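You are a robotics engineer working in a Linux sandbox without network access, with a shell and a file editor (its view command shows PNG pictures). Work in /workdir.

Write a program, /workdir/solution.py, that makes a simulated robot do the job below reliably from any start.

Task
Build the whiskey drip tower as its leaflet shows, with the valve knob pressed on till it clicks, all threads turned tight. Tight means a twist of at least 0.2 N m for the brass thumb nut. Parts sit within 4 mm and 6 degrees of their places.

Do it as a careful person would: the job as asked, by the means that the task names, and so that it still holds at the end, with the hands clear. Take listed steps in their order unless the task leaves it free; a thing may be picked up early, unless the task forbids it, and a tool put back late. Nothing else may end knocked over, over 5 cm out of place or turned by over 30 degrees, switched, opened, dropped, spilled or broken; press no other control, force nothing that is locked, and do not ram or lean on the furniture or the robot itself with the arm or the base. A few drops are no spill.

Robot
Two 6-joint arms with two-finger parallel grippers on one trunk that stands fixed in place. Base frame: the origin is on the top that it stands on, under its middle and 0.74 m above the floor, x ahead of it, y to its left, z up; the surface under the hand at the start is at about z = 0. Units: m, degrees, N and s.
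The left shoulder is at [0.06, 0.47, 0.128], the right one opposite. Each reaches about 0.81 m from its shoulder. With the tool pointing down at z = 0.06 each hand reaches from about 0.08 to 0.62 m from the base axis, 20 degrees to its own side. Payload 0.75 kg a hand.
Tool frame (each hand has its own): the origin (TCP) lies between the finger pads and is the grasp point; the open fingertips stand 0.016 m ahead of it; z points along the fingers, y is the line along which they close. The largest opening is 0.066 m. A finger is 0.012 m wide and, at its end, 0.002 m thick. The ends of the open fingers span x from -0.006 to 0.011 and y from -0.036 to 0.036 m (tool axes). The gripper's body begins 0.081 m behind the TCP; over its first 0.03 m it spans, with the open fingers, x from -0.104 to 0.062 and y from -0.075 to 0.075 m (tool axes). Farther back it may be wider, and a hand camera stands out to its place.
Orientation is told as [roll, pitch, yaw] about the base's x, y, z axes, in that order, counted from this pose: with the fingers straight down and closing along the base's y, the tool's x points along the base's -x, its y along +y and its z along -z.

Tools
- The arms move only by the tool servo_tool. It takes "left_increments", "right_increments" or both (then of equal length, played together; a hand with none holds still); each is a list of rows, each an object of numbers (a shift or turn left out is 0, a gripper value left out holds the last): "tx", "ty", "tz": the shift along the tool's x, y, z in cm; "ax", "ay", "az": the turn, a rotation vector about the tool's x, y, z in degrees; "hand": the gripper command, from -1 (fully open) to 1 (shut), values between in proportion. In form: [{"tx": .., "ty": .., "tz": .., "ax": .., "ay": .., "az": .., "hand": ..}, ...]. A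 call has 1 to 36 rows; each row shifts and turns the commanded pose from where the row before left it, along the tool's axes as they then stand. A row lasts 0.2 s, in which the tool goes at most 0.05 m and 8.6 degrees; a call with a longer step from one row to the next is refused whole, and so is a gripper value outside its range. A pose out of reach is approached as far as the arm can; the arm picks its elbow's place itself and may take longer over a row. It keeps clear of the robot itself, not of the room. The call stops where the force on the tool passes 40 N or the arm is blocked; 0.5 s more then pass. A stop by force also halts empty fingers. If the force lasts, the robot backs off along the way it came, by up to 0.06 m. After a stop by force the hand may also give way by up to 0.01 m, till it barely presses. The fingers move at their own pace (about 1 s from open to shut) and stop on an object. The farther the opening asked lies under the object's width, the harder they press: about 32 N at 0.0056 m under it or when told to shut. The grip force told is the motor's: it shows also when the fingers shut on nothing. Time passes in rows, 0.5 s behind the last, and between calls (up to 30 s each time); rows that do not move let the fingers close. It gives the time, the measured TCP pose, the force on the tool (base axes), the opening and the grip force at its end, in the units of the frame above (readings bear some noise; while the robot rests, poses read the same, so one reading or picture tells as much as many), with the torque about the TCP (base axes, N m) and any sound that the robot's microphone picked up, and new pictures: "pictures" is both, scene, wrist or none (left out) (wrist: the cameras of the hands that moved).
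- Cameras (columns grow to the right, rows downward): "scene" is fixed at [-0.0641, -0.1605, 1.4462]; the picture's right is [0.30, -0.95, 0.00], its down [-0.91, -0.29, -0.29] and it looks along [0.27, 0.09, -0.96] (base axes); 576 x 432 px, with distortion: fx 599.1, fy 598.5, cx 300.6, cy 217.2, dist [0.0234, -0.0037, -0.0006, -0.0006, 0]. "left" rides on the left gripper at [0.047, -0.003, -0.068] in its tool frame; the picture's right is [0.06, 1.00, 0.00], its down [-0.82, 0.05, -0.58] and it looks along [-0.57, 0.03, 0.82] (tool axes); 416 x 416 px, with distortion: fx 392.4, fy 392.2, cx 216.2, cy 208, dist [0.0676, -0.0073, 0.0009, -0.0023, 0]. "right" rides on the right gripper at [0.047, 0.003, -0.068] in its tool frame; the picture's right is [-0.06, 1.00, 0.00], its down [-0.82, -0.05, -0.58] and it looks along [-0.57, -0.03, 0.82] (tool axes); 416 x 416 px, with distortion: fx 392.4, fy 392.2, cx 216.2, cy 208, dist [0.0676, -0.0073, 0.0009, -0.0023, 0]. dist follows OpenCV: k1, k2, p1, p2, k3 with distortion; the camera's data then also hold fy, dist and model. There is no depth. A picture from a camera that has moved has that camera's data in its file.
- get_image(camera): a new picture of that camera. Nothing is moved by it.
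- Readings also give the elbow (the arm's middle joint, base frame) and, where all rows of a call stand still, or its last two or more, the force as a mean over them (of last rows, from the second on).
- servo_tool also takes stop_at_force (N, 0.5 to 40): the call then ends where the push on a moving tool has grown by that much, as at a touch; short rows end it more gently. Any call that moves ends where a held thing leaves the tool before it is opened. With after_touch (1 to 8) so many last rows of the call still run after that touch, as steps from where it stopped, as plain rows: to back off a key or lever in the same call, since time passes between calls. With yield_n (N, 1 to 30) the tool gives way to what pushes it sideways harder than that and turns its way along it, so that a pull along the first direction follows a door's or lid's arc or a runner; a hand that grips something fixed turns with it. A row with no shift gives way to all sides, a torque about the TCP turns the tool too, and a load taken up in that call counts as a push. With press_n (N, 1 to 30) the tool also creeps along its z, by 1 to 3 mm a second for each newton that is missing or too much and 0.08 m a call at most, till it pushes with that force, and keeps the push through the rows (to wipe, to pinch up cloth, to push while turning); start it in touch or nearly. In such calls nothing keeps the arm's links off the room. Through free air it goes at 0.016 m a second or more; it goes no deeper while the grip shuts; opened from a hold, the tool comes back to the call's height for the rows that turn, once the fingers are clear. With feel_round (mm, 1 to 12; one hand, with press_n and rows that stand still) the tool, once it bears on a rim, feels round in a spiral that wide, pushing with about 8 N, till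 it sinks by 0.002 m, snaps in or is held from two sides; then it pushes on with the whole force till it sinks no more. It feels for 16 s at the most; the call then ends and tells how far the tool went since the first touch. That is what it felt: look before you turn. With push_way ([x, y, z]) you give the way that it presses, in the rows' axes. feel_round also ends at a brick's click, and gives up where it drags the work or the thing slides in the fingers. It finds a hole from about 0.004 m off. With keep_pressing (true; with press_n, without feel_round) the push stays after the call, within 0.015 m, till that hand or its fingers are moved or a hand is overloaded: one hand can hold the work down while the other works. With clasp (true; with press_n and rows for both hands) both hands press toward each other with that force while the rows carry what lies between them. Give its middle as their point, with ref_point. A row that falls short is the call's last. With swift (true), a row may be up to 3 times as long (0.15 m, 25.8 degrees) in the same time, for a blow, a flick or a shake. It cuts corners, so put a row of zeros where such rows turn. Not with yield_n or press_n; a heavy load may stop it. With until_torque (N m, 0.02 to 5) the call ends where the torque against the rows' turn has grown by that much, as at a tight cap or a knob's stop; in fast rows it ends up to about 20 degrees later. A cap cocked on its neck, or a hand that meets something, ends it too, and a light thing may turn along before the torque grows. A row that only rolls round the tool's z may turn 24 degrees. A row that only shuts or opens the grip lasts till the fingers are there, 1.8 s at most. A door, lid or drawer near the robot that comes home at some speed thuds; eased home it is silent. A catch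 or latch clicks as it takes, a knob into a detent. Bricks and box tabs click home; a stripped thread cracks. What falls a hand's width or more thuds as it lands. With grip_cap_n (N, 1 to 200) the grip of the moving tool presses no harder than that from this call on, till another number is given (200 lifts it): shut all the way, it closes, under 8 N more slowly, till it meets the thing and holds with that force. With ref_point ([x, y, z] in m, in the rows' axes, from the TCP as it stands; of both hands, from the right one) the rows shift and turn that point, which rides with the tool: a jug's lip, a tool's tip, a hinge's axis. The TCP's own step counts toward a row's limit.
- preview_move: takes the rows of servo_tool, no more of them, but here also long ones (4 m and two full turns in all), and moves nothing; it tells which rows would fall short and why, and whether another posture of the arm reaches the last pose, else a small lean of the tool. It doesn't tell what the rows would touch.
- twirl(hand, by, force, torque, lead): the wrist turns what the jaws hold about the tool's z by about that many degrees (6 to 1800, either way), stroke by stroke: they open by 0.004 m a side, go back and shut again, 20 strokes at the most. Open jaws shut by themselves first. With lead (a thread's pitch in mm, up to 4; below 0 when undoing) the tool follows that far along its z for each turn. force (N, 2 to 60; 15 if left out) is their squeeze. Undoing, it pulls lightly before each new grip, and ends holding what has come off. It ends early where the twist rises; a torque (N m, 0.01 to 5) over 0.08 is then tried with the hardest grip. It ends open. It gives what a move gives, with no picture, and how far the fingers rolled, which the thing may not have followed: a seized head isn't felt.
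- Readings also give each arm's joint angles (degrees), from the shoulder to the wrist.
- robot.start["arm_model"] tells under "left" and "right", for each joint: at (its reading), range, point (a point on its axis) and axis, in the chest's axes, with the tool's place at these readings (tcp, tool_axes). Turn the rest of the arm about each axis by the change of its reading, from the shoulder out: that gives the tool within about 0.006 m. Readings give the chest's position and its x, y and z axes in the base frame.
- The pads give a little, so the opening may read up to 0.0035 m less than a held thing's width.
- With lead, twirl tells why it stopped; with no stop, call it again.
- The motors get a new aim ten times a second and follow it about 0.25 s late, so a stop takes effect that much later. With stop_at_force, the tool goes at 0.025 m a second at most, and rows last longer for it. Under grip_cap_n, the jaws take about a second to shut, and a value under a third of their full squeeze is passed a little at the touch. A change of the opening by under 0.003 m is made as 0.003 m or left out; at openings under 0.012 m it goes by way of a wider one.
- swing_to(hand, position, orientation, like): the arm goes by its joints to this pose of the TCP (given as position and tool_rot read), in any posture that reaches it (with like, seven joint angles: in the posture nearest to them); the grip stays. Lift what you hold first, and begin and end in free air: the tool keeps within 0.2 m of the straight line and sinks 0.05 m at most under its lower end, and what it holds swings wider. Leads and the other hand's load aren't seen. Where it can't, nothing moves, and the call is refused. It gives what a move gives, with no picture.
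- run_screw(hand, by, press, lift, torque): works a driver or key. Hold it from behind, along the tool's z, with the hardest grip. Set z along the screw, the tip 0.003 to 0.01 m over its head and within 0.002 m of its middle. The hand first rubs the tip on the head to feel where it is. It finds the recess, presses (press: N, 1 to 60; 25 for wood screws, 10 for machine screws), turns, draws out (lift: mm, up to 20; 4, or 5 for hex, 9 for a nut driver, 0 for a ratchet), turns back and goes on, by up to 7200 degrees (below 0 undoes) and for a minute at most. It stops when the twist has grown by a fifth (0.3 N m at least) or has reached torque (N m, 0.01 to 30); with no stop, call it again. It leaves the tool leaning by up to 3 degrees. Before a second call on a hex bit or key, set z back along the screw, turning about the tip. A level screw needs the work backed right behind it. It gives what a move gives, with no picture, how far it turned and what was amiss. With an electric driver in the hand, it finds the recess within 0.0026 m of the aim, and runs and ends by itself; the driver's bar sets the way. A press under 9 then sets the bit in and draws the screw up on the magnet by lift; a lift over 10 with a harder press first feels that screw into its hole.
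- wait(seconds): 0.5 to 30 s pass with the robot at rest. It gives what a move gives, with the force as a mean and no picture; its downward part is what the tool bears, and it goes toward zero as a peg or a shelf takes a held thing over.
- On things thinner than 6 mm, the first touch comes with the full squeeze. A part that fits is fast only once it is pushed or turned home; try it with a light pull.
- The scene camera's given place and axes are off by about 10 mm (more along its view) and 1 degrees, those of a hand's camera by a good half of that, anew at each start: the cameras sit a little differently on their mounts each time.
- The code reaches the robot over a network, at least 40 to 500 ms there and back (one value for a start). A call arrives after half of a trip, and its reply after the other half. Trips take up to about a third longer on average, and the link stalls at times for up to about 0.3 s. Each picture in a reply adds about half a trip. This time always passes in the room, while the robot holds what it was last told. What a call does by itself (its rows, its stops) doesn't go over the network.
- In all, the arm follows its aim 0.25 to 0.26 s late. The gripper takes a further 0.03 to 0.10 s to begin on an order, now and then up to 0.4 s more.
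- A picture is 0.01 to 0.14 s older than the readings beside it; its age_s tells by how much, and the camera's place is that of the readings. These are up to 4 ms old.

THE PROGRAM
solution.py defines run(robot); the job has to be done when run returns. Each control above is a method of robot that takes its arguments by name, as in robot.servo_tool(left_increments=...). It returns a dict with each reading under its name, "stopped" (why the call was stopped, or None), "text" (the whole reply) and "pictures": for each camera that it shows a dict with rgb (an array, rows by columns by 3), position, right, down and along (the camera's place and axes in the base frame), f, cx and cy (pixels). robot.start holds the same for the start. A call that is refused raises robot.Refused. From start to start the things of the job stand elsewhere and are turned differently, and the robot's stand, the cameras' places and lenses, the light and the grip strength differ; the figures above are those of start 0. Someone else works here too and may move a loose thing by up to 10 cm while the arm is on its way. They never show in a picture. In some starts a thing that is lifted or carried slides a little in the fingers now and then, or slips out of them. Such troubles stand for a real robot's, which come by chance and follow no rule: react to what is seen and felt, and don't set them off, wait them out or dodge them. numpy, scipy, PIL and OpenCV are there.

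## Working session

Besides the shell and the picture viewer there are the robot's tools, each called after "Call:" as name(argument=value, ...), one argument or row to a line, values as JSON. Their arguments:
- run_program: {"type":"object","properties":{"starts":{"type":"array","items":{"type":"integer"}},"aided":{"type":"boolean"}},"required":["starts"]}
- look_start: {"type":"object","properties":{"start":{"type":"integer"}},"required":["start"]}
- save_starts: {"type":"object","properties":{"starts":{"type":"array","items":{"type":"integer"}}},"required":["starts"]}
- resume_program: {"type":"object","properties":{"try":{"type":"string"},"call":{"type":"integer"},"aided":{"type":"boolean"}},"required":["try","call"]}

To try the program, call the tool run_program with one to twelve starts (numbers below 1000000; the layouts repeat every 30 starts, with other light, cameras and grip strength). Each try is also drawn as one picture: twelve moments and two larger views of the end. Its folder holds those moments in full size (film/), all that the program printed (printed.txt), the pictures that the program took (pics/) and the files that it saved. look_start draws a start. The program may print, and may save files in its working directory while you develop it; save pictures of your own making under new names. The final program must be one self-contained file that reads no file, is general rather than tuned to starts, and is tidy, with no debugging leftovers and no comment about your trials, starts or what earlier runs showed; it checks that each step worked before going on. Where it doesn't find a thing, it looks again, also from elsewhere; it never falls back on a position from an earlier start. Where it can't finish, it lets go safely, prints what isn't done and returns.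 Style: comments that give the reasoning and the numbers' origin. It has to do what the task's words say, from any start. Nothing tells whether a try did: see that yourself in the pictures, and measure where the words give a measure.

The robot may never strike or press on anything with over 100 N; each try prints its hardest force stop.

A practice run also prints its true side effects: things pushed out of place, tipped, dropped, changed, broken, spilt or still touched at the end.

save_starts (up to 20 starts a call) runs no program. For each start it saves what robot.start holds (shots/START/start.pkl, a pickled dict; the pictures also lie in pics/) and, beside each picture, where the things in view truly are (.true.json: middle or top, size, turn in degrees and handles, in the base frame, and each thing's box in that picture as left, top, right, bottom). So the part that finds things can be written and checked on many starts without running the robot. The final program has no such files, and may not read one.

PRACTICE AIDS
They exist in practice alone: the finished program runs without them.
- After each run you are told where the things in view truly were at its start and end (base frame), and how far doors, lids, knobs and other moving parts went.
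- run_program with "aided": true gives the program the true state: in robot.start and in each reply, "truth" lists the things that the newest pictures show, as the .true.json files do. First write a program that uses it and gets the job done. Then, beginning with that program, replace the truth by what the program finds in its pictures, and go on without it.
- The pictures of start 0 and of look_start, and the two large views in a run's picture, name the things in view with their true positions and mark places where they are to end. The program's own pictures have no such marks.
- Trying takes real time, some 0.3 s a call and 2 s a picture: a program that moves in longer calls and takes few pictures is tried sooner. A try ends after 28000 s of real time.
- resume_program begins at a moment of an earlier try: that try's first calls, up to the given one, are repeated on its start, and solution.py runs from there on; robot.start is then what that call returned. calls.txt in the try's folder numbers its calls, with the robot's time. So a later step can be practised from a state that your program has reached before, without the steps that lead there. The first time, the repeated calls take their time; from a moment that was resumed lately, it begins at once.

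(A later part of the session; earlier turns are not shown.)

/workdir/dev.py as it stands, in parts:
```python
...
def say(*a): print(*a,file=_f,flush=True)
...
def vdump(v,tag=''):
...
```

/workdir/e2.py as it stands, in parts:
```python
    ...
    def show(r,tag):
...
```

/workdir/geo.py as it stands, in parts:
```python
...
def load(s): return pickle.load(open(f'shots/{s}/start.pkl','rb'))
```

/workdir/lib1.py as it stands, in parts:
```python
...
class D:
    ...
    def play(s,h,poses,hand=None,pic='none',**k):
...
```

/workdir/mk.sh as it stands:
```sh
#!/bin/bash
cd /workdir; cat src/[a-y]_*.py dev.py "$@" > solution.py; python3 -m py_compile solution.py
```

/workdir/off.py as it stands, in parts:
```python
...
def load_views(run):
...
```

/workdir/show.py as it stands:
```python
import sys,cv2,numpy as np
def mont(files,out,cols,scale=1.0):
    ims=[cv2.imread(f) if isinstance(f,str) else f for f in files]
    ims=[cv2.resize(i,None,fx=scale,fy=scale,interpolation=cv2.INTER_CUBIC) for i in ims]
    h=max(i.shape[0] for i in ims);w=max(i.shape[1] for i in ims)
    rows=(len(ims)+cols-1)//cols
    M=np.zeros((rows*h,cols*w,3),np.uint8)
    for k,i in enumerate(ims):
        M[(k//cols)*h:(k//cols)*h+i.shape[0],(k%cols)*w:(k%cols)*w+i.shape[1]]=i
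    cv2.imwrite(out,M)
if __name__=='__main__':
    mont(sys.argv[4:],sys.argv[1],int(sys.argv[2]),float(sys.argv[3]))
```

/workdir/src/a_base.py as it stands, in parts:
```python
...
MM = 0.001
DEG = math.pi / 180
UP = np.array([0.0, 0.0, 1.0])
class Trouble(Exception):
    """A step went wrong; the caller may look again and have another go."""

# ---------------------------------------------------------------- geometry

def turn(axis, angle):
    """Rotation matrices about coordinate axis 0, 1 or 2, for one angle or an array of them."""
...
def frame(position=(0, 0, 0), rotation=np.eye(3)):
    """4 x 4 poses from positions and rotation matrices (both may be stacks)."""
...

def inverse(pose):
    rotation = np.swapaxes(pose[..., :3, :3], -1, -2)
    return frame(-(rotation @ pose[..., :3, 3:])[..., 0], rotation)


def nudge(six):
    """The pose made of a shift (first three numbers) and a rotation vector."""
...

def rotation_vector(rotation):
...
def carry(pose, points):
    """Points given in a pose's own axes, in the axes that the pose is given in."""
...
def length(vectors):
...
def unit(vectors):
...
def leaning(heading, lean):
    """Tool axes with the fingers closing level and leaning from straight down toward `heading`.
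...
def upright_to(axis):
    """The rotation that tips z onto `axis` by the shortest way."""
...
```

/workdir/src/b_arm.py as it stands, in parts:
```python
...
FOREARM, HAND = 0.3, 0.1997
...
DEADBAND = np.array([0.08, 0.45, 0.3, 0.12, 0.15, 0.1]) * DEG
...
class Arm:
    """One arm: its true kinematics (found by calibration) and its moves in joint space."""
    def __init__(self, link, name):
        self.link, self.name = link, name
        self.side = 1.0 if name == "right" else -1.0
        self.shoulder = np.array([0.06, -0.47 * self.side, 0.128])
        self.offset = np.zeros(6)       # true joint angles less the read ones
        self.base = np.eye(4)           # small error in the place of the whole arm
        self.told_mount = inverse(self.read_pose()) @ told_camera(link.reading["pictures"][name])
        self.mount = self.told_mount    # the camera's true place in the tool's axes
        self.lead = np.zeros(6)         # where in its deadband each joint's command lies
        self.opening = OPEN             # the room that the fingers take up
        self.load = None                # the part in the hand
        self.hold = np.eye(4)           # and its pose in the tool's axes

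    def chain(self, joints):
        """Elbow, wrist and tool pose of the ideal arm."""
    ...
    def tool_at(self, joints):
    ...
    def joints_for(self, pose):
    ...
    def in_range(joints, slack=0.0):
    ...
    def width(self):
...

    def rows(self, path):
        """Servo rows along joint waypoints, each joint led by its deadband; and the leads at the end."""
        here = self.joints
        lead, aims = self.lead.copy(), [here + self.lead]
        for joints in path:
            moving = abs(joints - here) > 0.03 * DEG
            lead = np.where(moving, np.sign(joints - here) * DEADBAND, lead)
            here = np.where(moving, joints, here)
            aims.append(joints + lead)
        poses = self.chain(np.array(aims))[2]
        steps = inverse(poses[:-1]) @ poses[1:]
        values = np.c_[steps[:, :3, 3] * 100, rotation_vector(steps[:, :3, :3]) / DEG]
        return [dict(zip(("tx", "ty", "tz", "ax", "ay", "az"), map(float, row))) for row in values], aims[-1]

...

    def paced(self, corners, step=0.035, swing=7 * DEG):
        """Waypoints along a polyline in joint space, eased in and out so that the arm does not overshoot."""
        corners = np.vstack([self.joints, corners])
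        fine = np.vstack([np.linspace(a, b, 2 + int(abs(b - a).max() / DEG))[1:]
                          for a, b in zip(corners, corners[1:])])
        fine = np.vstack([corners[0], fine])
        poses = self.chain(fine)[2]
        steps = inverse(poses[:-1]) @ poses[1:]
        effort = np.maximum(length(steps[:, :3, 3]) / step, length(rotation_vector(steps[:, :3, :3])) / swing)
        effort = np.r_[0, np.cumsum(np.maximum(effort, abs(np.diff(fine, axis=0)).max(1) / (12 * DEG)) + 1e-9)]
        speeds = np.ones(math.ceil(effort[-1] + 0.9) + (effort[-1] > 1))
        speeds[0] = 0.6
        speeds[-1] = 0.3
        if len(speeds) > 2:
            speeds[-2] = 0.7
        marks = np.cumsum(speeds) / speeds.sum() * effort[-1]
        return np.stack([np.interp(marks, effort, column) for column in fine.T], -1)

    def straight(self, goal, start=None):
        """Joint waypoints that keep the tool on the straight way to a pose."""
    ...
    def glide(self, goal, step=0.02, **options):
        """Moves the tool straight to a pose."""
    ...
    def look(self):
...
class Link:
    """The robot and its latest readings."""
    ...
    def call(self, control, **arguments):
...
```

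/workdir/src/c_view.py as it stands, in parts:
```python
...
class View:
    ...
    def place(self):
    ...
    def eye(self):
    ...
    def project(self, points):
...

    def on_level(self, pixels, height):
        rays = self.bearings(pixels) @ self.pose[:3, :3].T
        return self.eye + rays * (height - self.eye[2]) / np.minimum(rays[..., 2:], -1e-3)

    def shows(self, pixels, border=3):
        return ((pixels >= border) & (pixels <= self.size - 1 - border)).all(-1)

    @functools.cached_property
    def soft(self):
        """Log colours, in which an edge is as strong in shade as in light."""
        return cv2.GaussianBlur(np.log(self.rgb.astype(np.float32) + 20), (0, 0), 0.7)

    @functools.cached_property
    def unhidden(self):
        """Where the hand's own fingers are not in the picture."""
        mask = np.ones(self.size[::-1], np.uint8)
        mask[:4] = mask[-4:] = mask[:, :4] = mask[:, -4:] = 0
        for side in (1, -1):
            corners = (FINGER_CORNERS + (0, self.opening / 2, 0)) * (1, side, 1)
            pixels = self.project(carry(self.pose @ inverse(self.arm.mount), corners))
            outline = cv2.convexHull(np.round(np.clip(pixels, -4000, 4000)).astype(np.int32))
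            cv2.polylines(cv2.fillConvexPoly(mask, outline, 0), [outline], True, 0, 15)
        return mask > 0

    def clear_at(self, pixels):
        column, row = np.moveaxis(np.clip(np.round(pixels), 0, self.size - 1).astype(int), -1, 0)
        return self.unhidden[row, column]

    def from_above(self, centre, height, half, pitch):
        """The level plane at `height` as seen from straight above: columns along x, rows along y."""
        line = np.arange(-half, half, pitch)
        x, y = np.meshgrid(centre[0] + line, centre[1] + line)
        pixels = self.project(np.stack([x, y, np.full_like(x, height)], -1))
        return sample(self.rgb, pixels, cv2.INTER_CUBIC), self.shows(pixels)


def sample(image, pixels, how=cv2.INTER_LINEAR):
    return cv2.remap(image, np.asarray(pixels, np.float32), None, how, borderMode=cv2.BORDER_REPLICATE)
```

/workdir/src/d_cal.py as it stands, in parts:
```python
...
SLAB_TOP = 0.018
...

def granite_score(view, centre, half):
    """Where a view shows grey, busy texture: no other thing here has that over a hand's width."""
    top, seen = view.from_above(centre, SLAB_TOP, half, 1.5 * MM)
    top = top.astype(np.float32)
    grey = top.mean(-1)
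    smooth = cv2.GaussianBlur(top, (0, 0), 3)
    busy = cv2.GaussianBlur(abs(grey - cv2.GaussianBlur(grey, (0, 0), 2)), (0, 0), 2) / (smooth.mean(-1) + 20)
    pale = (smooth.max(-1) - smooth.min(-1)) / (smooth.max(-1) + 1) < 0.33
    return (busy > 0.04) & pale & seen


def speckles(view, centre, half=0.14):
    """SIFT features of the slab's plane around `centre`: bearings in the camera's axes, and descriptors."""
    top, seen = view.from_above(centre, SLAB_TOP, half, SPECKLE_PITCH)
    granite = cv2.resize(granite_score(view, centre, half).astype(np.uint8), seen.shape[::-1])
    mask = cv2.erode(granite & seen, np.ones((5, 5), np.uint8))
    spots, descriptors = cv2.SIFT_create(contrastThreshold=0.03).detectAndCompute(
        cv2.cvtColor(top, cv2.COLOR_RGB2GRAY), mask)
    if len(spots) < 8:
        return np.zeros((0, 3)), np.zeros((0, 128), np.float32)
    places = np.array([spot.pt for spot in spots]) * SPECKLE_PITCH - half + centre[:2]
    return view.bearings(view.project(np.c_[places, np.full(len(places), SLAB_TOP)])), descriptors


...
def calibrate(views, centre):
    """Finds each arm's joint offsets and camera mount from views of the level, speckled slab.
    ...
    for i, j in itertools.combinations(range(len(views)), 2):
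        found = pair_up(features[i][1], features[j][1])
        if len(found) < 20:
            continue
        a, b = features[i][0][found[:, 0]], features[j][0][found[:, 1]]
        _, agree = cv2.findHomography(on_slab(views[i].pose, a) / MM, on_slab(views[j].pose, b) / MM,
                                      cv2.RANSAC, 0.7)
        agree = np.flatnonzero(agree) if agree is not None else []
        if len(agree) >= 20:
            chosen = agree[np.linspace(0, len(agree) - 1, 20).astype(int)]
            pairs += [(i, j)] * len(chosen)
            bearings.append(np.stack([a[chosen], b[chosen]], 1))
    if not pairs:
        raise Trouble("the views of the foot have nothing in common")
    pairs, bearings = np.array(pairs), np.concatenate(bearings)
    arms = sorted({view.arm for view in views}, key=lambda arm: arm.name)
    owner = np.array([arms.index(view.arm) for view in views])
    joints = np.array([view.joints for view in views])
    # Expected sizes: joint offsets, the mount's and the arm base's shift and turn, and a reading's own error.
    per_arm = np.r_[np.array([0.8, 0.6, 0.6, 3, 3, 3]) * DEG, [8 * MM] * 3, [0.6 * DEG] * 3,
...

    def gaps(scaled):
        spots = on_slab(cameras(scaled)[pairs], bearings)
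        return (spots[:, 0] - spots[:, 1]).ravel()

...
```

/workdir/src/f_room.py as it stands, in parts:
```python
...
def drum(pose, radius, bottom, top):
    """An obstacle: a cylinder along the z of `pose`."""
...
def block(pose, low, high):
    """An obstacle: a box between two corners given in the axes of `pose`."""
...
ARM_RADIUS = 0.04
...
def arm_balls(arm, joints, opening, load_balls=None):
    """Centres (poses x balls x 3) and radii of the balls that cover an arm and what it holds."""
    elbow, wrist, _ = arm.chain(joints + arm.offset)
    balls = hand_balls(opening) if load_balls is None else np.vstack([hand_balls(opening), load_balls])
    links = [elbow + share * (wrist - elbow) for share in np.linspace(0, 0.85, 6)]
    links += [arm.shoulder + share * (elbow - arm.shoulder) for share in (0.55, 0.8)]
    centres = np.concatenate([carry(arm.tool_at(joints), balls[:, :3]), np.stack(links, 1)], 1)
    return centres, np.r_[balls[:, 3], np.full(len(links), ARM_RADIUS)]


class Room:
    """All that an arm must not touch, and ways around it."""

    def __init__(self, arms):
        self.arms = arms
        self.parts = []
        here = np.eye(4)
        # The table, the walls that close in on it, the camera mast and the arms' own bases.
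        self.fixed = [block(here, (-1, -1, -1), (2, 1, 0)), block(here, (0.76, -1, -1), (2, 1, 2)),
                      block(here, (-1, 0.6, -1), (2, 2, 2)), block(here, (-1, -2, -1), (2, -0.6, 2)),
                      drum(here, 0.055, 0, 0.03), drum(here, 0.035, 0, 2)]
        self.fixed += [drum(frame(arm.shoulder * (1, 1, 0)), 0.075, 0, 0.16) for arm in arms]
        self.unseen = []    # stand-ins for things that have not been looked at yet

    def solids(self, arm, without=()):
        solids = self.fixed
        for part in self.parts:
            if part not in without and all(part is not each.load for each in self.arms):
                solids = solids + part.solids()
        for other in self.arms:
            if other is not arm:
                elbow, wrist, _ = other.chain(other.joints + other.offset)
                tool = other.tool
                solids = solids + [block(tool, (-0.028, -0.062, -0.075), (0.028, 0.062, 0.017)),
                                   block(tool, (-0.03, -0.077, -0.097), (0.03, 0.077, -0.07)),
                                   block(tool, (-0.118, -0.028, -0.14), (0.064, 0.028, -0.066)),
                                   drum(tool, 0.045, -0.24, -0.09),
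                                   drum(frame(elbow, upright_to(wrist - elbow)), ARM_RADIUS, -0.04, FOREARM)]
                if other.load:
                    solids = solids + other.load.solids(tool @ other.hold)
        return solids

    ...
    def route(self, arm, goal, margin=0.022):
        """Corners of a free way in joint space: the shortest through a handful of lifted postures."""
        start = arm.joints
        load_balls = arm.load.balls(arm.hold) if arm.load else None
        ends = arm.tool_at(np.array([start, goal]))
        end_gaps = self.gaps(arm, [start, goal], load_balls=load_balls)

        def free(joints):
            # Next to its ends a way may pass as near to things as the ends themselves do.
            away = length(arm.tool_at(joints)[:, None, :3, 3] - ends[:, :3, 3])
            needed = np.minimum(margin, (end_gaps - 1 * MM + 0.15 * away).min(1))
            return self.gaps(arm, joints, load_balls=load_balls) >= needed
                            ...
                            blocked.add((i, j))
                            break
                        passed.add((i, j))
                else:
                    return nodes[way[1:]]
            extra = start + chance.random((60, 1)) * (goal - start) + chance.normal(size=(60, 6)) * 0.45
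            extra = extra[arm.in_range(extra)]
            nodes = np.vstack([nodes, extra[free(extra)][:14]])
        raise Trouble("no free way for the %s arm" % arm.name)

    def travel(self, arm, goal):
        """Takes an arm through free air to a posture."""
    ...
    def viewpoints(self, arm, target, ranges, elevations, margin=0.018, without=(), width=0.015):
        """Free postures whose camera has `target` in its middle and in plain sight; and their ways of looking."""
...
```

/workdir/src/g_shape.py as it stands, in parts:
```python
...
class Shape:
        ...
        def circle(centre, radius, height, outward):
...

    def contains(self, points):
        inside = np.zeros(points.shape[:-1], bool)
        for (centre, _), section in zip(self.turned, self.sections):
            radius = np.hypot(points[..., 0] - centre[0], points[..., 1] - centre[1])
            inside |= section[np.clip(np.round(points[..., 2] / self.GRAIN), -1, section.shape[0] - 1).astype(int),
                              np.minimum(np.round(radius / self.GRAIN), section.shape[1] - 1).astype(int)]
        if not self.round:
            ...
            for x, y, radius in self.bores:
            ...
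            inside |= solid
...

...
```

```bash
cd /workdir && cat $(ls -d runs/*| tail -1)/log.txt
```

```text
q [  51.48    1.52   87.81   -2.52   30.71 -177.09]
natural [ 0.   -0.37  6.19 -0.36 -5.82  0.43]
ramp 1.2 6 mean [-0.16  1.72 -3.54 -1.56  3.4   1.84] std [0.09 0.5  0.44 0.19 0.32 0.2 ] mm [2.   1.01 2.12]
ramp 2.0 3 mean [-0.09  1.97 -3.72 -1.8   3.58  2.09] std [0.08 0.1  0.24 0.23 0.32 0.22] mm [0.29 0.39 0.32]
ramp 2 1 mean [-0.11  1.94 -3.55 -1.51  3.38  1.72] std [0.12 0.12 0.25 0.33 0.31 0.25] mm [0.6  0.44 0.31]
dither 1 0 mean [-0.03  1.48 -3.2  -1.74  3.06  2.02] std [0.04 0.07 0.08 0.21 0.09 0.2 ] mm [0.2  0.29 1.38]
dither 1.6 0 mean [ 0.02  1.29 -3.11 -1.83  2.93  2.09] std [0.11 0.09 0.13 0.33 0.08 0.32] mm [0.67 0.32 0.64]
q [ 31.56  -2.5   88.51  42.27  77.88 108.39]
natural [ 0.   -0.71  6.6   0.69 -4.38 -3.99]
ramp 1.2 6 mean [-0.61 -0.73  0.    0.43  0.58  0.1 ] std [0.06 0.08 0.09 0.14 0.08 0.23] mm [0.49 0.43 0.33]
ramp 2.0 3 mean [-0.54 -0.66 -0.16  0.25  0.7   0.42] std [0.07 0.1  0.14 0.06 0.18 0.1 ] mm [0.37 0.42 0.4 ]
ramp 2 1 mean [-0.53 -0.49 -0.4   0.21  0.88  0.33] std [0.05 0.12 0.12 0.08 0.17 0.08] mm [0.42 0.13 0.27]
dither 1 0 mean [-0.52 -1.02  0.16  0.62  0.61 -0.01] std [0.05 0.15 0.12 0.06 0.1  0.1 ] mm [0.44 0.43 1.31]
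dither 1.6 0 mean [-0.57 -1.16  0.16  0.62  0.72  0.17] std [0.03 0.06 0.08 0.07 0.09 0.11] mm [0.34 0.29 0.47]
```

```bash
cd /workdir && python3 - <<'E'
p='/workdir/src/b_arm.py';s=open(p).read()
i=s.index("    def rows(self, path):");j=s.index("    def paced(")
s=s[:i]+'''    def play(self, aims, **options):
        """Commands joint aims, one a row, counted on from the last aim; tells why it was stopped, if it was."""
        poses = self.chain(np.vstack([self.aim, aims]))[2]
        steps = inverse(poses[:-1]) @ poses[1:]
        values = np.c_[steps[:, :3, 3] * 100, rotation_vector(steps[:, :3, :3]) / DEG]
        rows = [dict(zip(("tx", "ty", "tz", "ax", "ay", "az"), map(float, row))) for row in values]
        for first in range(0, len(rows), 36):
            reading = self.link.call("servo_tool", **{self.name + "_increments": rows[first:first + 36]}, **options)
            if reading["stopped"]:
                self.aim = self.joints
                return reading["stopped"]
        self.aim = np.array(aims[-1])
        return None

    def led(self, path, here, lead):
        """Aims for waypoints, with each joint led by its deadband in the way that it last moved."""
        aims = []
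        for joints in path:
            moving = abs(joints - here) > 0.03 * DEG
            lead = np.where(moving, np.sign(joints - here) * DEADBAND, lead)
            here = np.where(moving, joints, here)
            aims.append(joints + lead)
        return np.array(aims)

    def follow(self, path, **options):
        """Goes through joint waypoints. Any lag beyond the deadband is put down to sag and made up for."""
        here = self.joints
        lead = np.clip(self.aim - here, -DEADBAND, DEADBAND)
        self.aim = here + lead
        return self.play(self.led(path, here, lead), **options)

'''+s[j:]
s=s.replace("        self.lead = np.zeros(6)         # where in its deadband each joint's command lies\n","        self.aim = self.joints          # the joints' command, leaving aside what holds up the arm's weight\n")
s=s.replace("def paced(self, corners, step=0.035, swing=7 * DEG):","def paced(self, corners, step=0.03, swing=6 * DEG):")
open(p,'w').write(s)

p='/workdir/src/d_cal.py';s=open(p).read()
i=s.index("def granite_score");j=s.index("def speckles")
s=s[:i]+'''def granite_in(view, centre, half, pitch=1.5 * MM):
    """Where a view shows busy texture that is paler than the wood: only the slab has that over a hand's width."""
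    top, seen = view.from_above(centre, SLAB_TOP, half, pitch)
    top = np.log(top.astype(np.float32) + 20)
    grey = top.mean(-1)
    busy = cv2.GaussianBlur(abs(grey - cv2.GaussianBlur(grey, (0, 0), 2)), (0, 0), 2)
    blueness = np.diff(view.soft[::8, ::8, ::2])
    pale = cv2.GaussianBlur(top[..., 2] - top[..., 0], (0, 0), 3) > np.percentile(blueness, 15) + 0.25
    return (busy > 0.04) & pale & seen, seen


'''+s[j:]
s=s.replace("granite_score(view, centre, half).astype","granite_in(view, centre, half)[0].astype")
s=s.replace('''        if len(agree) >= 20:
            chosen = agree[np.linspace(0, len(agree) - 1, 20).astype(int)]
''','''        if len(agree) >= 20:
            # Speckles come sorted along x, so this spreads a few over what both views show.
            chosen = agree[np.linspace(0, len(agree) - 1, 9).astype(int)]
''')
open(p,'w').write(s)
p='/workdir/src/c_view.py';s=open(p).read()
s=s.replace("return sample(self.rgb, pixels, cv2.INTER_CUBIC), self.shows(pixels)","return sample(self.rgb, pixels, cv2.INTER_CUBIC), self.clear_at(pixels)")
i=s.index("    def shows(");j=s.index("    @functools")
s=s[:i]+s[j:]
open(p,'w').write(s)

p='/workdir/src/f_room.py';s=open(p).read()
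i=s.index("        for other in self.arms:");j=s.index("    def gaps(")
s=s[:i]+'''        for other in self.arms:
            if other is not arm:
                solids = solids + arm_solids(other, other.joints)
                if other.load and other.load not in without:
                    solids = solids + other.load.shape.solids(other.tool @ other.hold)
        return solids

'''+s[j:]
s=s.replace("solids = solids + part.solids()","solids = solids + part.shape.solids(part.pose)")
s=s.replace("load_balls = arm.load.balls(arm.hold) if arm.load else None","load_balls = arm.load.shape.balls(arm.hold) if arm.load else None")
s=s.replace('''class Room:''','''def arm_solids(arm, joints):
    """An arm as an obstacle to the other one, and to its sight."""
    elbow, wrist, _ = arm.chain(joints + arm.offset)
    tool, pad = arm.tool_at(joints), arm.opening / 2
    fingers = [block(tool @ turn_pose(side), (-x, pad + inner, back), (x, pad + outer, front))
               for side in (0, math.pi) for x, inner, outer, back, front in
               np.array([(9, 0, 6, 4, 17), (14, 0, 14, -18, 4), (24, 3, 27, -72, -18)]) * MM]
    return fingers + [block(tool, (-0.03, -0.077, -0.097), (0.03, 0.077, -0.07)),
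                      block(tool, (0, -0.012, -0.1), (0.064, 0.012, -0.066)),
                      block(tool, (-0.118, -0.028, -0.14), (0, 0.028, -0.09)), drum(tool, 0.045, -0.24, -0.09),
                      drum(frame(elbow, upright_to(wrist - elbow)), ARM_RADIUS, -0.04, FOREARM)]


class Room:''')
open(p,'w').write(s)

p='/workdir/src/a_base.py';s=open(p).read()
s=s.replace('''def inverse(''','''def turn_pose(yaw):
    return frame(rotation=turn(2, yaw))


def inverse(''')
open(p,'w').write(s)

p='/workdir/src/g_shape.py';s=open(p).read()
s=s.replace('''    def contains(''','''    @functools.cached_property
    def bands(self):
        """(centre, radius, bottom, top) of stacked cylinders that enclose the round pieces."""
        bands = []
        for centre, loop in self.turned:
            for start, end in zip(loop, np.roll(loop, -1, 0)):
                if end[1] > start[1]:
                    marks = np.linspace(start, end, 2 + int(abs(end[0] - start[0]) / (6 * MM)))
                    bands += [(centre, max(a[0], b[0]), a[1], b[1]) for a, b in zip(marks, marks[1:])]
        return bands

    def solids(self, pose):
        return [drum(pose @ frame(centre), *size) for centre, *size in self.bands] + (
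            [] if self.round else [block(pose, *self.plate)])

    @functools.cached_property
    def skin(self):
        """Points all over the outside, about a centimetre apart."""
        if not self.round:
            x, y = np.meshgrid(*(np.linspace(low, high, 12) for low, high in self.plate.T[:2]))
            return np.c_[x.ravel(), y.ravel(), np.full(x.size, self.plate[:, 2].mean())]
        return np.array([(radius * math.cos(angle), radius * math.sin(angle), height)
                         for _, radius, bottom, top in self.bands
                         for height in np.linspace(bottom, top, 2 + int((top - bottom) / 0.016))
                         for angle in np.linspace(0, 2 * math.pi, 4 + int(radius / 0.004), endpoint=False)])

    def balls(self, pose):
        return np.c_[carry(pose, self.skin), np.full(len(self.skin), 2 * MM)]

    def contains(''')
s+='''

class Part:
    def __init__(self, shape, pose):
        self.shape, self.pose = shape, pose
        self.fitted = False     # whether it is in its place in the tower

    @property
    def middle(self):
        return carry(self.pose, self.shape.middle)
'''
open(p,'w').write(s)
E
cat > src/k_survey.py <<'E'


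# ---------------------------------------------------------------- getting to know the bench

ROD_TIP = 0.25
TALLEST_LOOSE = 0.125       # a long spacer on its tray, and a little more
BENCH_LOW, BENCH_HIGH = np.array([0.02, -0.58]), np.array([0.74, 0.58])


class Bench:
    """The arms, what they know of the bench, and how they look at it."""

    def __init__(self, robot):
        self.link = Link(robot)
        self.arms = [Arm(self.link, name) for name in ("left", "right")]
        self.room = Room(self.arms)
        self.foot = None

    def other(self, arm):
        return self.arms[arm is self.arms[0]]

    def nearer_arm(self, point):
        return self.arms[int(point[1] < 0)]

    def park(self, arm):
        """High over the arm's own end of the table, out of the other one's way."""
        home = arm.joints_for(frame((0.33, -0.41 * arm.side, 0.33), leaning(math.pi, -10 * DEG)))
        if abs(arm.joints - home).max() > 4 * DEG:
            self.room.travel(arm, home)

    def rise(self, arm):
        """The hands start lower than the rods' tips, so they go straight up, leaning as far as the reach asks."""
        start = arm.tool
        outward = unit((start[:3, 3] - arm.shoulder) * (1, 1, 0))
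        for lean in range(0, 60, 8):
            goal = frame((*start[:2, 3], 0.32), nudge(np.r_[0, 0, 0, np.cross(outward, UP) * lean * DEG])[:3, :3]
                         @ start[:3, :3])
            if arm.in_range(arm.straight(goal), 3 * DEG).all() and arm.in_range(arm.joints_for(goal)):
                arm.glide(goal)
                return
        raise Trouble("the %s hand cannot rise" % arm.name)

    def look_at(self, arm, target, ranges, elevations, prefer=None, **options):
        """A picture of `target` from the handiest free posture; `prefer` adds a cost to (postures, ways of looking)."""
        postures, sights = self.room.viewpoints(arm, np.asarray(target, float), ranges, elevations, **options)
        cost = 0.25 * abs(postures - arm.joints).max(1) + 0.1 * abs(postures[:, 3])
        if prefer:
            cost += prefer(postures, sights)
        for best in np.argsort(cost)[:4]:
            try:
                self.room.travel(arm, postures[best])
            except NoWay:
                continue
            return arm.look()
        return None

    def overview(self, arm, spots):
        """Pictures from about 0.38 m up, as nearly straight down on each spot as the arm can get."""
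        views = [self.look_at(arm, (x, y, 0.1), (0.28, 0.33), (85, 72, 60, 48), without=self.room.parts,
                              prefer=lambda _, sights: 1.5 * sights[:, 2]) for x, y in spots]
        return [view for view in views if view]

    def find_slab(self):
        """The slab's middle, to a few centimetres, since the cameras are not calibrated yet."""
        centre, half, pitch = np.array([0.38, 0.0]), 0.45, 1.5 * MM
        hits = looks = 0
        for y in (0.04, 0.26):
            for arm in self.arms:
                for view in self.overview(arm, [(x, -y * arm.side) for x in (0.44, 0.26)]):
                    granite, seen = granite_in(view, centre, half, pitch)
                    hits, looks = hits + granite.astype(np.float32), looks + seen.astype(np.float32)
                self.park(arm)
            share = cv2.blur(hits / np.maximum(looks, 1), (100, 100))
            if share.max() > 0.5:
                rows, columns = np.nonzero(share > 0.9 * share.max())
                return np.r_[centre - half + pitch * np.array([columns.mean(), rows.mean()]), SLAB_TOP]
        raise Trouble("the foot is nowhere to be seen")

    def slab_views(self, arm, slab, count=7):
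        """Views with the joints as unlike as can be, and the slab off the middle, which tells range from scale."""
        postures = np.vstack([self.room.viewpoints(arm, slab + 0.06 * turn(2, angle)[:, 0], (0.32, 0.42), (50, 68))[0]
                              for angle in np.arange(4) * math.pi / 2])
        chosen = [postures[np.argmin(length(postures - arm.joints))]]
        while len(chosen) < count:
            apart = length((postures[:, None] - np.array(chosen)) * (2, 2, 2, 1, 1, 0.7)).min(1)
            chosen.append(postures[np.argmax(apart)])
        views = []
        for joints in sorted(chosen, key=lambda joints: joints[5]):
            try:
                self.room.travel(arm, joints)
            except NoWay:
                continue
            views.append(arm.look())
        return views

    def survey(self):
        here = np.eye(4)
        for arm in self.arms:
            self.rise(arm)
        self.room.unseen = [block(here, (0.1, -0.3, 0), (0.8, 0.3, ROD_TIP + 0.01))]
        for arm in self.arms:
            self.park(arm)
        slab = self.find_slab()
        self.room.unseen = [block(here, (0.0, -0.38, 0), (0.8, 0.38, TALLEST_LOOSE)),
                            block(here, (0.15, -0.6, 0), (0.8, 0.6, TALLEST_LOOSE)),
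                            block(here, (0.55, -0.32, 0), (0.8, 0.28, ROD_TIP + 0.02)),
                            drum(frame(slab), 0.12, 0, ROD_TIP)]
        close, wide = [], []
        for arm in self.arms:
            wide += self.overview(arm, [(x, -y * arm.side) for row, y in enumerate((0.46, 0.33, 0.2, 0.06))
                                        for x in (0.14, 0.3, 0.45, 0.59)[::1 if row % 2 else -1]])
            close += self.slab_views(arm, slab)
            self.park(arm)
        return slab, close, wide
E
sed -i 's/raise Trouble("no free way/raise NoWay("no free way/' src/f_room.py
python3 - <<'E'
p='/workdir/src/a_base.py';s=open(p).read()
s=s.replace('''

# ---------------------------------------------------------------- geometry''','''

class NoWay(Trouble):
    """No free way was found, and nothing has moved."""


# ---------------------------------------------------------------- geometry''')
open(p,'w').write(s)
E
cat > e7.py <<'E'
def run1(robot):
    b=Bench(robot);slab,close,wide=b.survey()
    for v in close: vdump(v,'cal')
    for v in wide: vdump(v,'survey')
    say('slab',slab*1000,len(close),len(wide),b.link.reading['t'],time.process_time())
    used,left=calibrate(close+[v for v in wide if v.clear_at(v.project(slab))],slab);say('cal',len(used),left*1000,time.process_time())
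    for a in b.arms: say(a.name,a.offset/DEG,(inverse(a.told_mount)@a.mount)[:3,3]*1000,(carry(a.base,a.shoulder)-a.shoulder)*1000,rotation_vector(a.base[:3,:3])/DEG)
    for v in wide: v.place()
    pickle.dump(slab,open('extra.pkl','wb'))
E
./mk.sh e7.py
```

```text
(no output)
```

Call:
run_program(
  starts=[7,17],
)

```text
start 7: the program ran to its end; ended at 170 s after 85 calls; force stops 0; side effects: none; picture: runs/013_start7/film.png
truly, at the start (base frame, m): tower foot middle [0.369, 0.011, 0.125], turned -87.0 degrees; catch flask middle [0.259, -0.189, 0.042], turned 158.0 degrees; short copper spacer middle [0.218, 0.176, 0.052], turned -94.0 degrees; long black spacer middle [0.27, 0.198, 0.062], turned -94.0 degrees; short copper spacer middle [0.221, 0.226, 0.052], turned -94.0 degrees; long black spacer middle [0.273, 0.248, 0.062], turned -94.0 degrees; short copper spacer middle [0.225, 0.276, 0.052], turned -94.0 degrees; long black spacer middle [0.277, 0.298, 0.062], turned -94.0 degrees; walnut tower deck middle [0.413, 0.354, 0.024], turned -94.0 degrees; walnut tower deck middle [0.403, 0.203, 0.024], turned -94.0 degrees; clear spice jar middle [0.518, -0.324, 0.043], turned -97.0 degrees; stem filter middle [0.349, -0.131, 0.047], turned 177.0 degrees; spice basket middle [0.533, -0.407, 0.036], turned -26.0 degrees; drip spreader middle [0.109, -0.337, 0.008], turned -162.0 degrees; amber whiskey tank middle [0.226, -0.011, 0.041], turned -83.0 degrees; valve rod middle [0.49, -0.27, 0.057], turned -90.0 degrees
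truly, at the end (base frame, m): tower foot middle [0.369, 0.011, 0.125], turned -87.0 degrees; catch flask middle [0.259, -0.189, 0.042], turned 158.0 degrees; short copper spacer middle [0.218, 0.176, 0.052], turned -94.0 degrees; long black spacer middle [0.27, 0.198, 0.062], turned -94.0 degrees; short copper spacer middle [0.221, 0.226, 0.052], turned -94.0 degrees; long black spacer middle [0.273, 0.248, 0.062], turned -94.0 degrees; short copper spacer middle [0.225, 0.276, 0.052], turned -94.0 degrees; long black spacer middle [0.277, 0.298, 0.062], turned -94.0 degrees; walnut tower deck middle [0.413, 0.354, 0.024], turned -94.0 degrees; walnut tower deck middle [0.403, 0.203, 0.024], turned -94.0 degrees; clear spice jar middle [0.518, -0.324, 0.043], turned -97.0 degrees; stem filter middle [0.349, -0.131, 0.047], turned 177.0 degrees; spice basket middle [0.533, -0.407, 0.036], turned -26.0 degrees; drip spreader middle [0.109, -0.337, 0.008], turned -162.0 degrees; amber whiskey tank middle [0.226, -0.011, 0.041], turned -83.0 degrees; valve rod middle [0.49, -0.27, 0.057], turned -90.0 degrees

start 17: the program ran to its end; ended at 218 s after 111 calls; force stops 0; side effects: none; picture: runs/013_start17/film.png
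truly, at the start (base frame, m): tower foot middle [0.434, -0.049, 0.125], turned -92.0 degrees; catch flask middle [0.658, -0.323, 0.034], turned 29.0 degrees; short copper spacer middle [0.262, 0.107, 0.052], turned -89.0 degrees; long black spacer middle [0.312, 0.133, 0.062], turned -89.0 degrees; short copper spacer middle [0.261, 0.157, 0.052], turned -89.0 degrees; long black spacer middle [0.31, 0.183, 0.062], turned -89.0 degrees; short copper spacer middle [0.26, 0.207, 0.052], turned -89.0 degrees; long black spacer middle [0.309, 0.233, 0.062], turned -89.0 degrees; walnut tower deck middle [0.441, 0.302, 0.024], turned -89.0 degrees; walnut tower deck middle [0.444, 0.15, 0.024], turned -89.0 degrees; clear spice jar middle [0.485, -0.261, 0.043], turned -157.0 degrees; stem filter middle [0.497, -0.366, 0.047], turned -174.0 degrees; spice basket middle [0.243, -0.072, 0.028], turned -34.0 degrees; drip spreader middle [0.261, -0.396, 0.016], turned 86.0 degrees; amber whiskey tank middle [0.144, -0.272, 0.041], turned 79.0 degrees; valve rod middle [0.49, -0.32, 0.057], turned -90.0 degrees
truly, at the end (base frame, m): tower foot middle [0.434, -0.049, 0.125], turned -92.0 degrees; catch flask middle [0.658, -0.323, 0.034], turned 29.0 degrees; short copper spacer middle [0.262, 0.107, 0.052], turned -89.0 degrees; long black spacer middle [0.312, 0.133, 0.062], turned -89.0 degrees; short copper spacer middle [0.261, 0.157, 0.052], turned -89.0 degrees; long black spacer middle [0.31, 0.183, 0.062], turned -89.0 degrees; short copper spacer middle [0.26, 0.207, 0.052], turned -89.0 degrees; long black spacer middle [0.309, 0.233, 0.062], turned -89.0 degrees; walnut tower deck middle [0.441, 0.302, 0.024], turned -89.0 degrees; walnut tower deck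 middle [0.444, 0.15, 0.024], turned -89.0 degrees; clear spice jar middle [0.485, -0.261, 0.043], turned -157.0 degrees; stem filter middle [0.497, -0.366, 0.047], turned -174.0 degrees; spice basket middle [0.243, -0.072, 0.028], turned -34.0 degrees; drip spreader middle [0.261, -0.396, 0.016], turned 86.0 degrees; amber whiskey tank middle [0.144, -0.272, 0.041], turned 79.0 degrees; valve rod middle [0.49, -0.32, 0.057], turned -90.0 degrees
```

```bash
cd /workdir; for d in $(ls -d runs/*| tail -2); do echo $d; cat $d/log.txt; done
```

```text
runs/013_start17
slab [426.59 -44.16  18.  ] 14 32 217.9 3.274447301
cal 21 0.11624676741150974 9.008842429
left [-0.57  0.04 -0.35  2.56 -0.95 -0.4 ] [-0.08  1.15 -8.18] [ 2.38  1.26 -0.61] [-0.22  0.15  0.05]
right [ 0.15 -0.25 -0.01 -0.75 -2.23 -3.76] [0.52 0.92 3.35] [-2.38 -1.26  0.16] [-0.15  0.29  0.01]
runs/013_start7
Traceback (most recent call last):
  File "solution.py", line 1009, in run
    try: run1(robot)
         ~~~~^^^^^^^
  File "solution.py", line 1014, in run1
    b=Bench(robot);slab,close,wide=b.survey()
                                   ~~~~~~~~^^
  File "solution.py", line 988, in survey
    wide += self.overview(arm, [(x, -y * arm.side) for row, y in enumerate((0.46, 0.33, 0.2, 0.06))
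            ~~~~~~~~~~~~~^^^^^^^^^^^^^^^^^^^^^^^^^^^^^^^^^^^^^^^^^^^^^^^^^^^^^^^^^^^^^^^^^^^^^^^^^^
  File "solution.py", line 937, in overview
    views = [self.look_at(arm, (x, y, 0.1), (0.28, 0.33), (85, 72, 60, 48), without=self.room.parts,
             ~~~~~~~~~~~~^^^^^^^^^^^^^^^^^^^^^^^^^^^^^^^^^^^^^^^^^^^^^^^^^^^^^^^^^^^^^^^^^^^^^^^^^^^
  File "solution.py", line 929, in look_at
    self.room.travel(arm, postures[best])
    ~~~~~~~~~~~~~~~~^^^^^^^^^^^^^^^^^^^^^
  File "solution.py", line 643, in travel
    raise Trouble("the %s arm met something on its way: %s" % (arm.name, stopped))
<run_path>.Trouble: the right arm met something on its way: stopped in row 6 (right hand): the arm was blocked (upper arm on something outside); the commanded pose is now the measured one
```

```bash
cd /workdir && tail -3 runs/013_start7/calls.txt; ls runs/013_start7/film | tail -3; python3 - <<'E'
exec(open('off.py').read())
A,V=load_views('runs/013_start17')
def ortho(V,z,p=1.5):
    x,y=np.meshgrid(np.arange(-50,850,p),np.arange(-700,700,p),indexing='ij');P=np.stack([x,y,0*x+z],-1)[::-1,::-1]*MM;acc=0;w=0
    for v in V:
        uv=v.project(P);m=v.clear_at(uv)*unit(v.eye-P)[...,2]**8
        acc=acc+m[...,None]*sample(v.rgb,uv)[...,::-1];w=w+m
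    im=(acc/(w[...,None]+1e-9)).astype(np.uint8)
    for yy in range(-600,601,100):
        for xx in range(0,801,100): cv2.circle(im,(int((700-yy)/p),int((850-xx)/p)),2,(255,0,0),-1)
    return im
import glob
f=cv2.imread(sorted(glob.glob('runs/013_start7/film/*'))[-1]);print(f.shape)
mont([ortho([v for v in V if v.tag=='survey'],4),cv2.resize(f,(800,600))],'v/a.png',2)
import inspect
E
cat >> off.py <<'E'
def ortho(V,z,p=1.5):
    x,y=np.meshgrid(np.arange(-50,850,p),np.arange(-700,700,p),indexing='ij');P=np.stack([x,y,0*x+z],-1)[::-1,::-1]*MM;acc=0;w=0
    for v in V:
        uv=v.project(P);m=v.clear_at(uv)*unit(v.eye-P)[...,2]**8
        acc=acc+m[...,None]*sample(v.rgb,uv)[...,::-1];w=w+m
    im=(acc/(w[...,None]+1e-9)).astype(np.uint8)
    for yy in range(-600,601,100):
        for xx in range(0,801,100): cv2.circle(im,(int((700-yy)/p),int((850-xx)/p)),2,(255,0,0),-1)
    return im
E
```

```text
83 167.0 s servo_tool
84 167.4 s get_image
85 169.8 s servo_tool
09_140s.png
10_158s.png
11_170s.png
(400, 640, 3)
```

View /workdir/v/a.png

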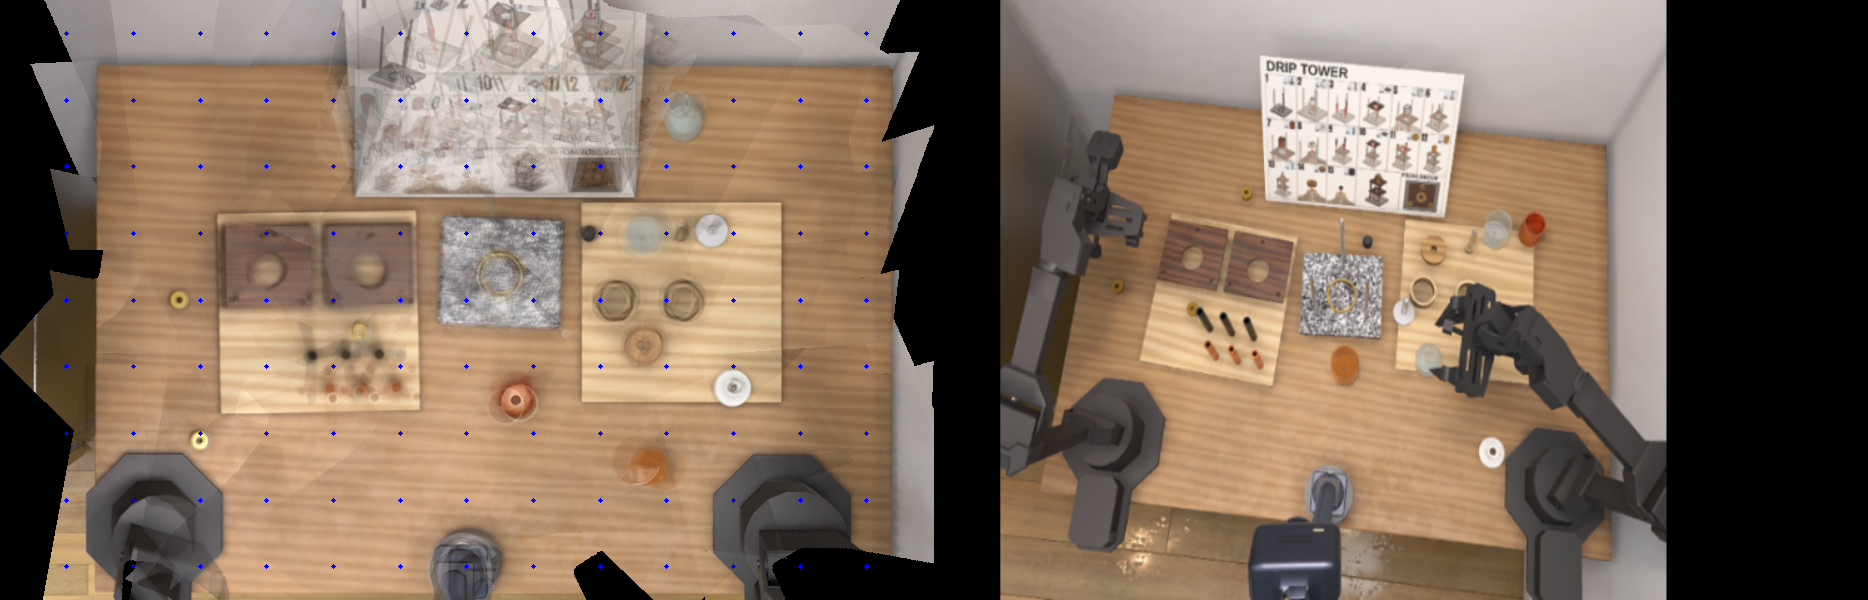

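```bash
cd /workdir && python3 - <<'E'
p='/workdir/src/f_room.py';s=open(p).read()
s=s.replace('''    links += [arm.shoulder + share * (elbow - arm.shoulder) for share in (0.55, 0.8)]
''','''    # The upper arm runs straight out and only then bends toward the elbow.
    upper = (turn(2, arm.side * joints[:, 0]) @ turn(1, joints[:, 1]))[..., 2]
    links += [arm.shoulder + reach * upper for reach in (0.16, 0.23, 0.3)]
''')
s=s.replace('''block(here, (-1, 0.6, -1), (2, 2, 2)), block(here, (-1, -2, -1), (2, -0.6, 2)),''','''block(here, (-1, 0.59, -1), (2, 2, 2)), block(here, (-1, -2, -1), (2, -0.59, 2)),''')
s=s.replace('''        self.fixed += [drum(frame(arm.shoulder * (1, 1, 0)), 0.075, 0, 0.16) for arm in arms]
''','''        self.fixed += [drum(frame(arm.shoulder * (1, 1, 0)), radius, 0, top)
                       for arm in arms for radius, top in ((0.108, 0.02), (0.075, 0.16))]
''')
s=s.replace("(0.76, -1, -1)","(0.75, -1, -1)")
open(p,'w').write(s)
E
./mk.sh e7.py
```

```text
(no output)
```

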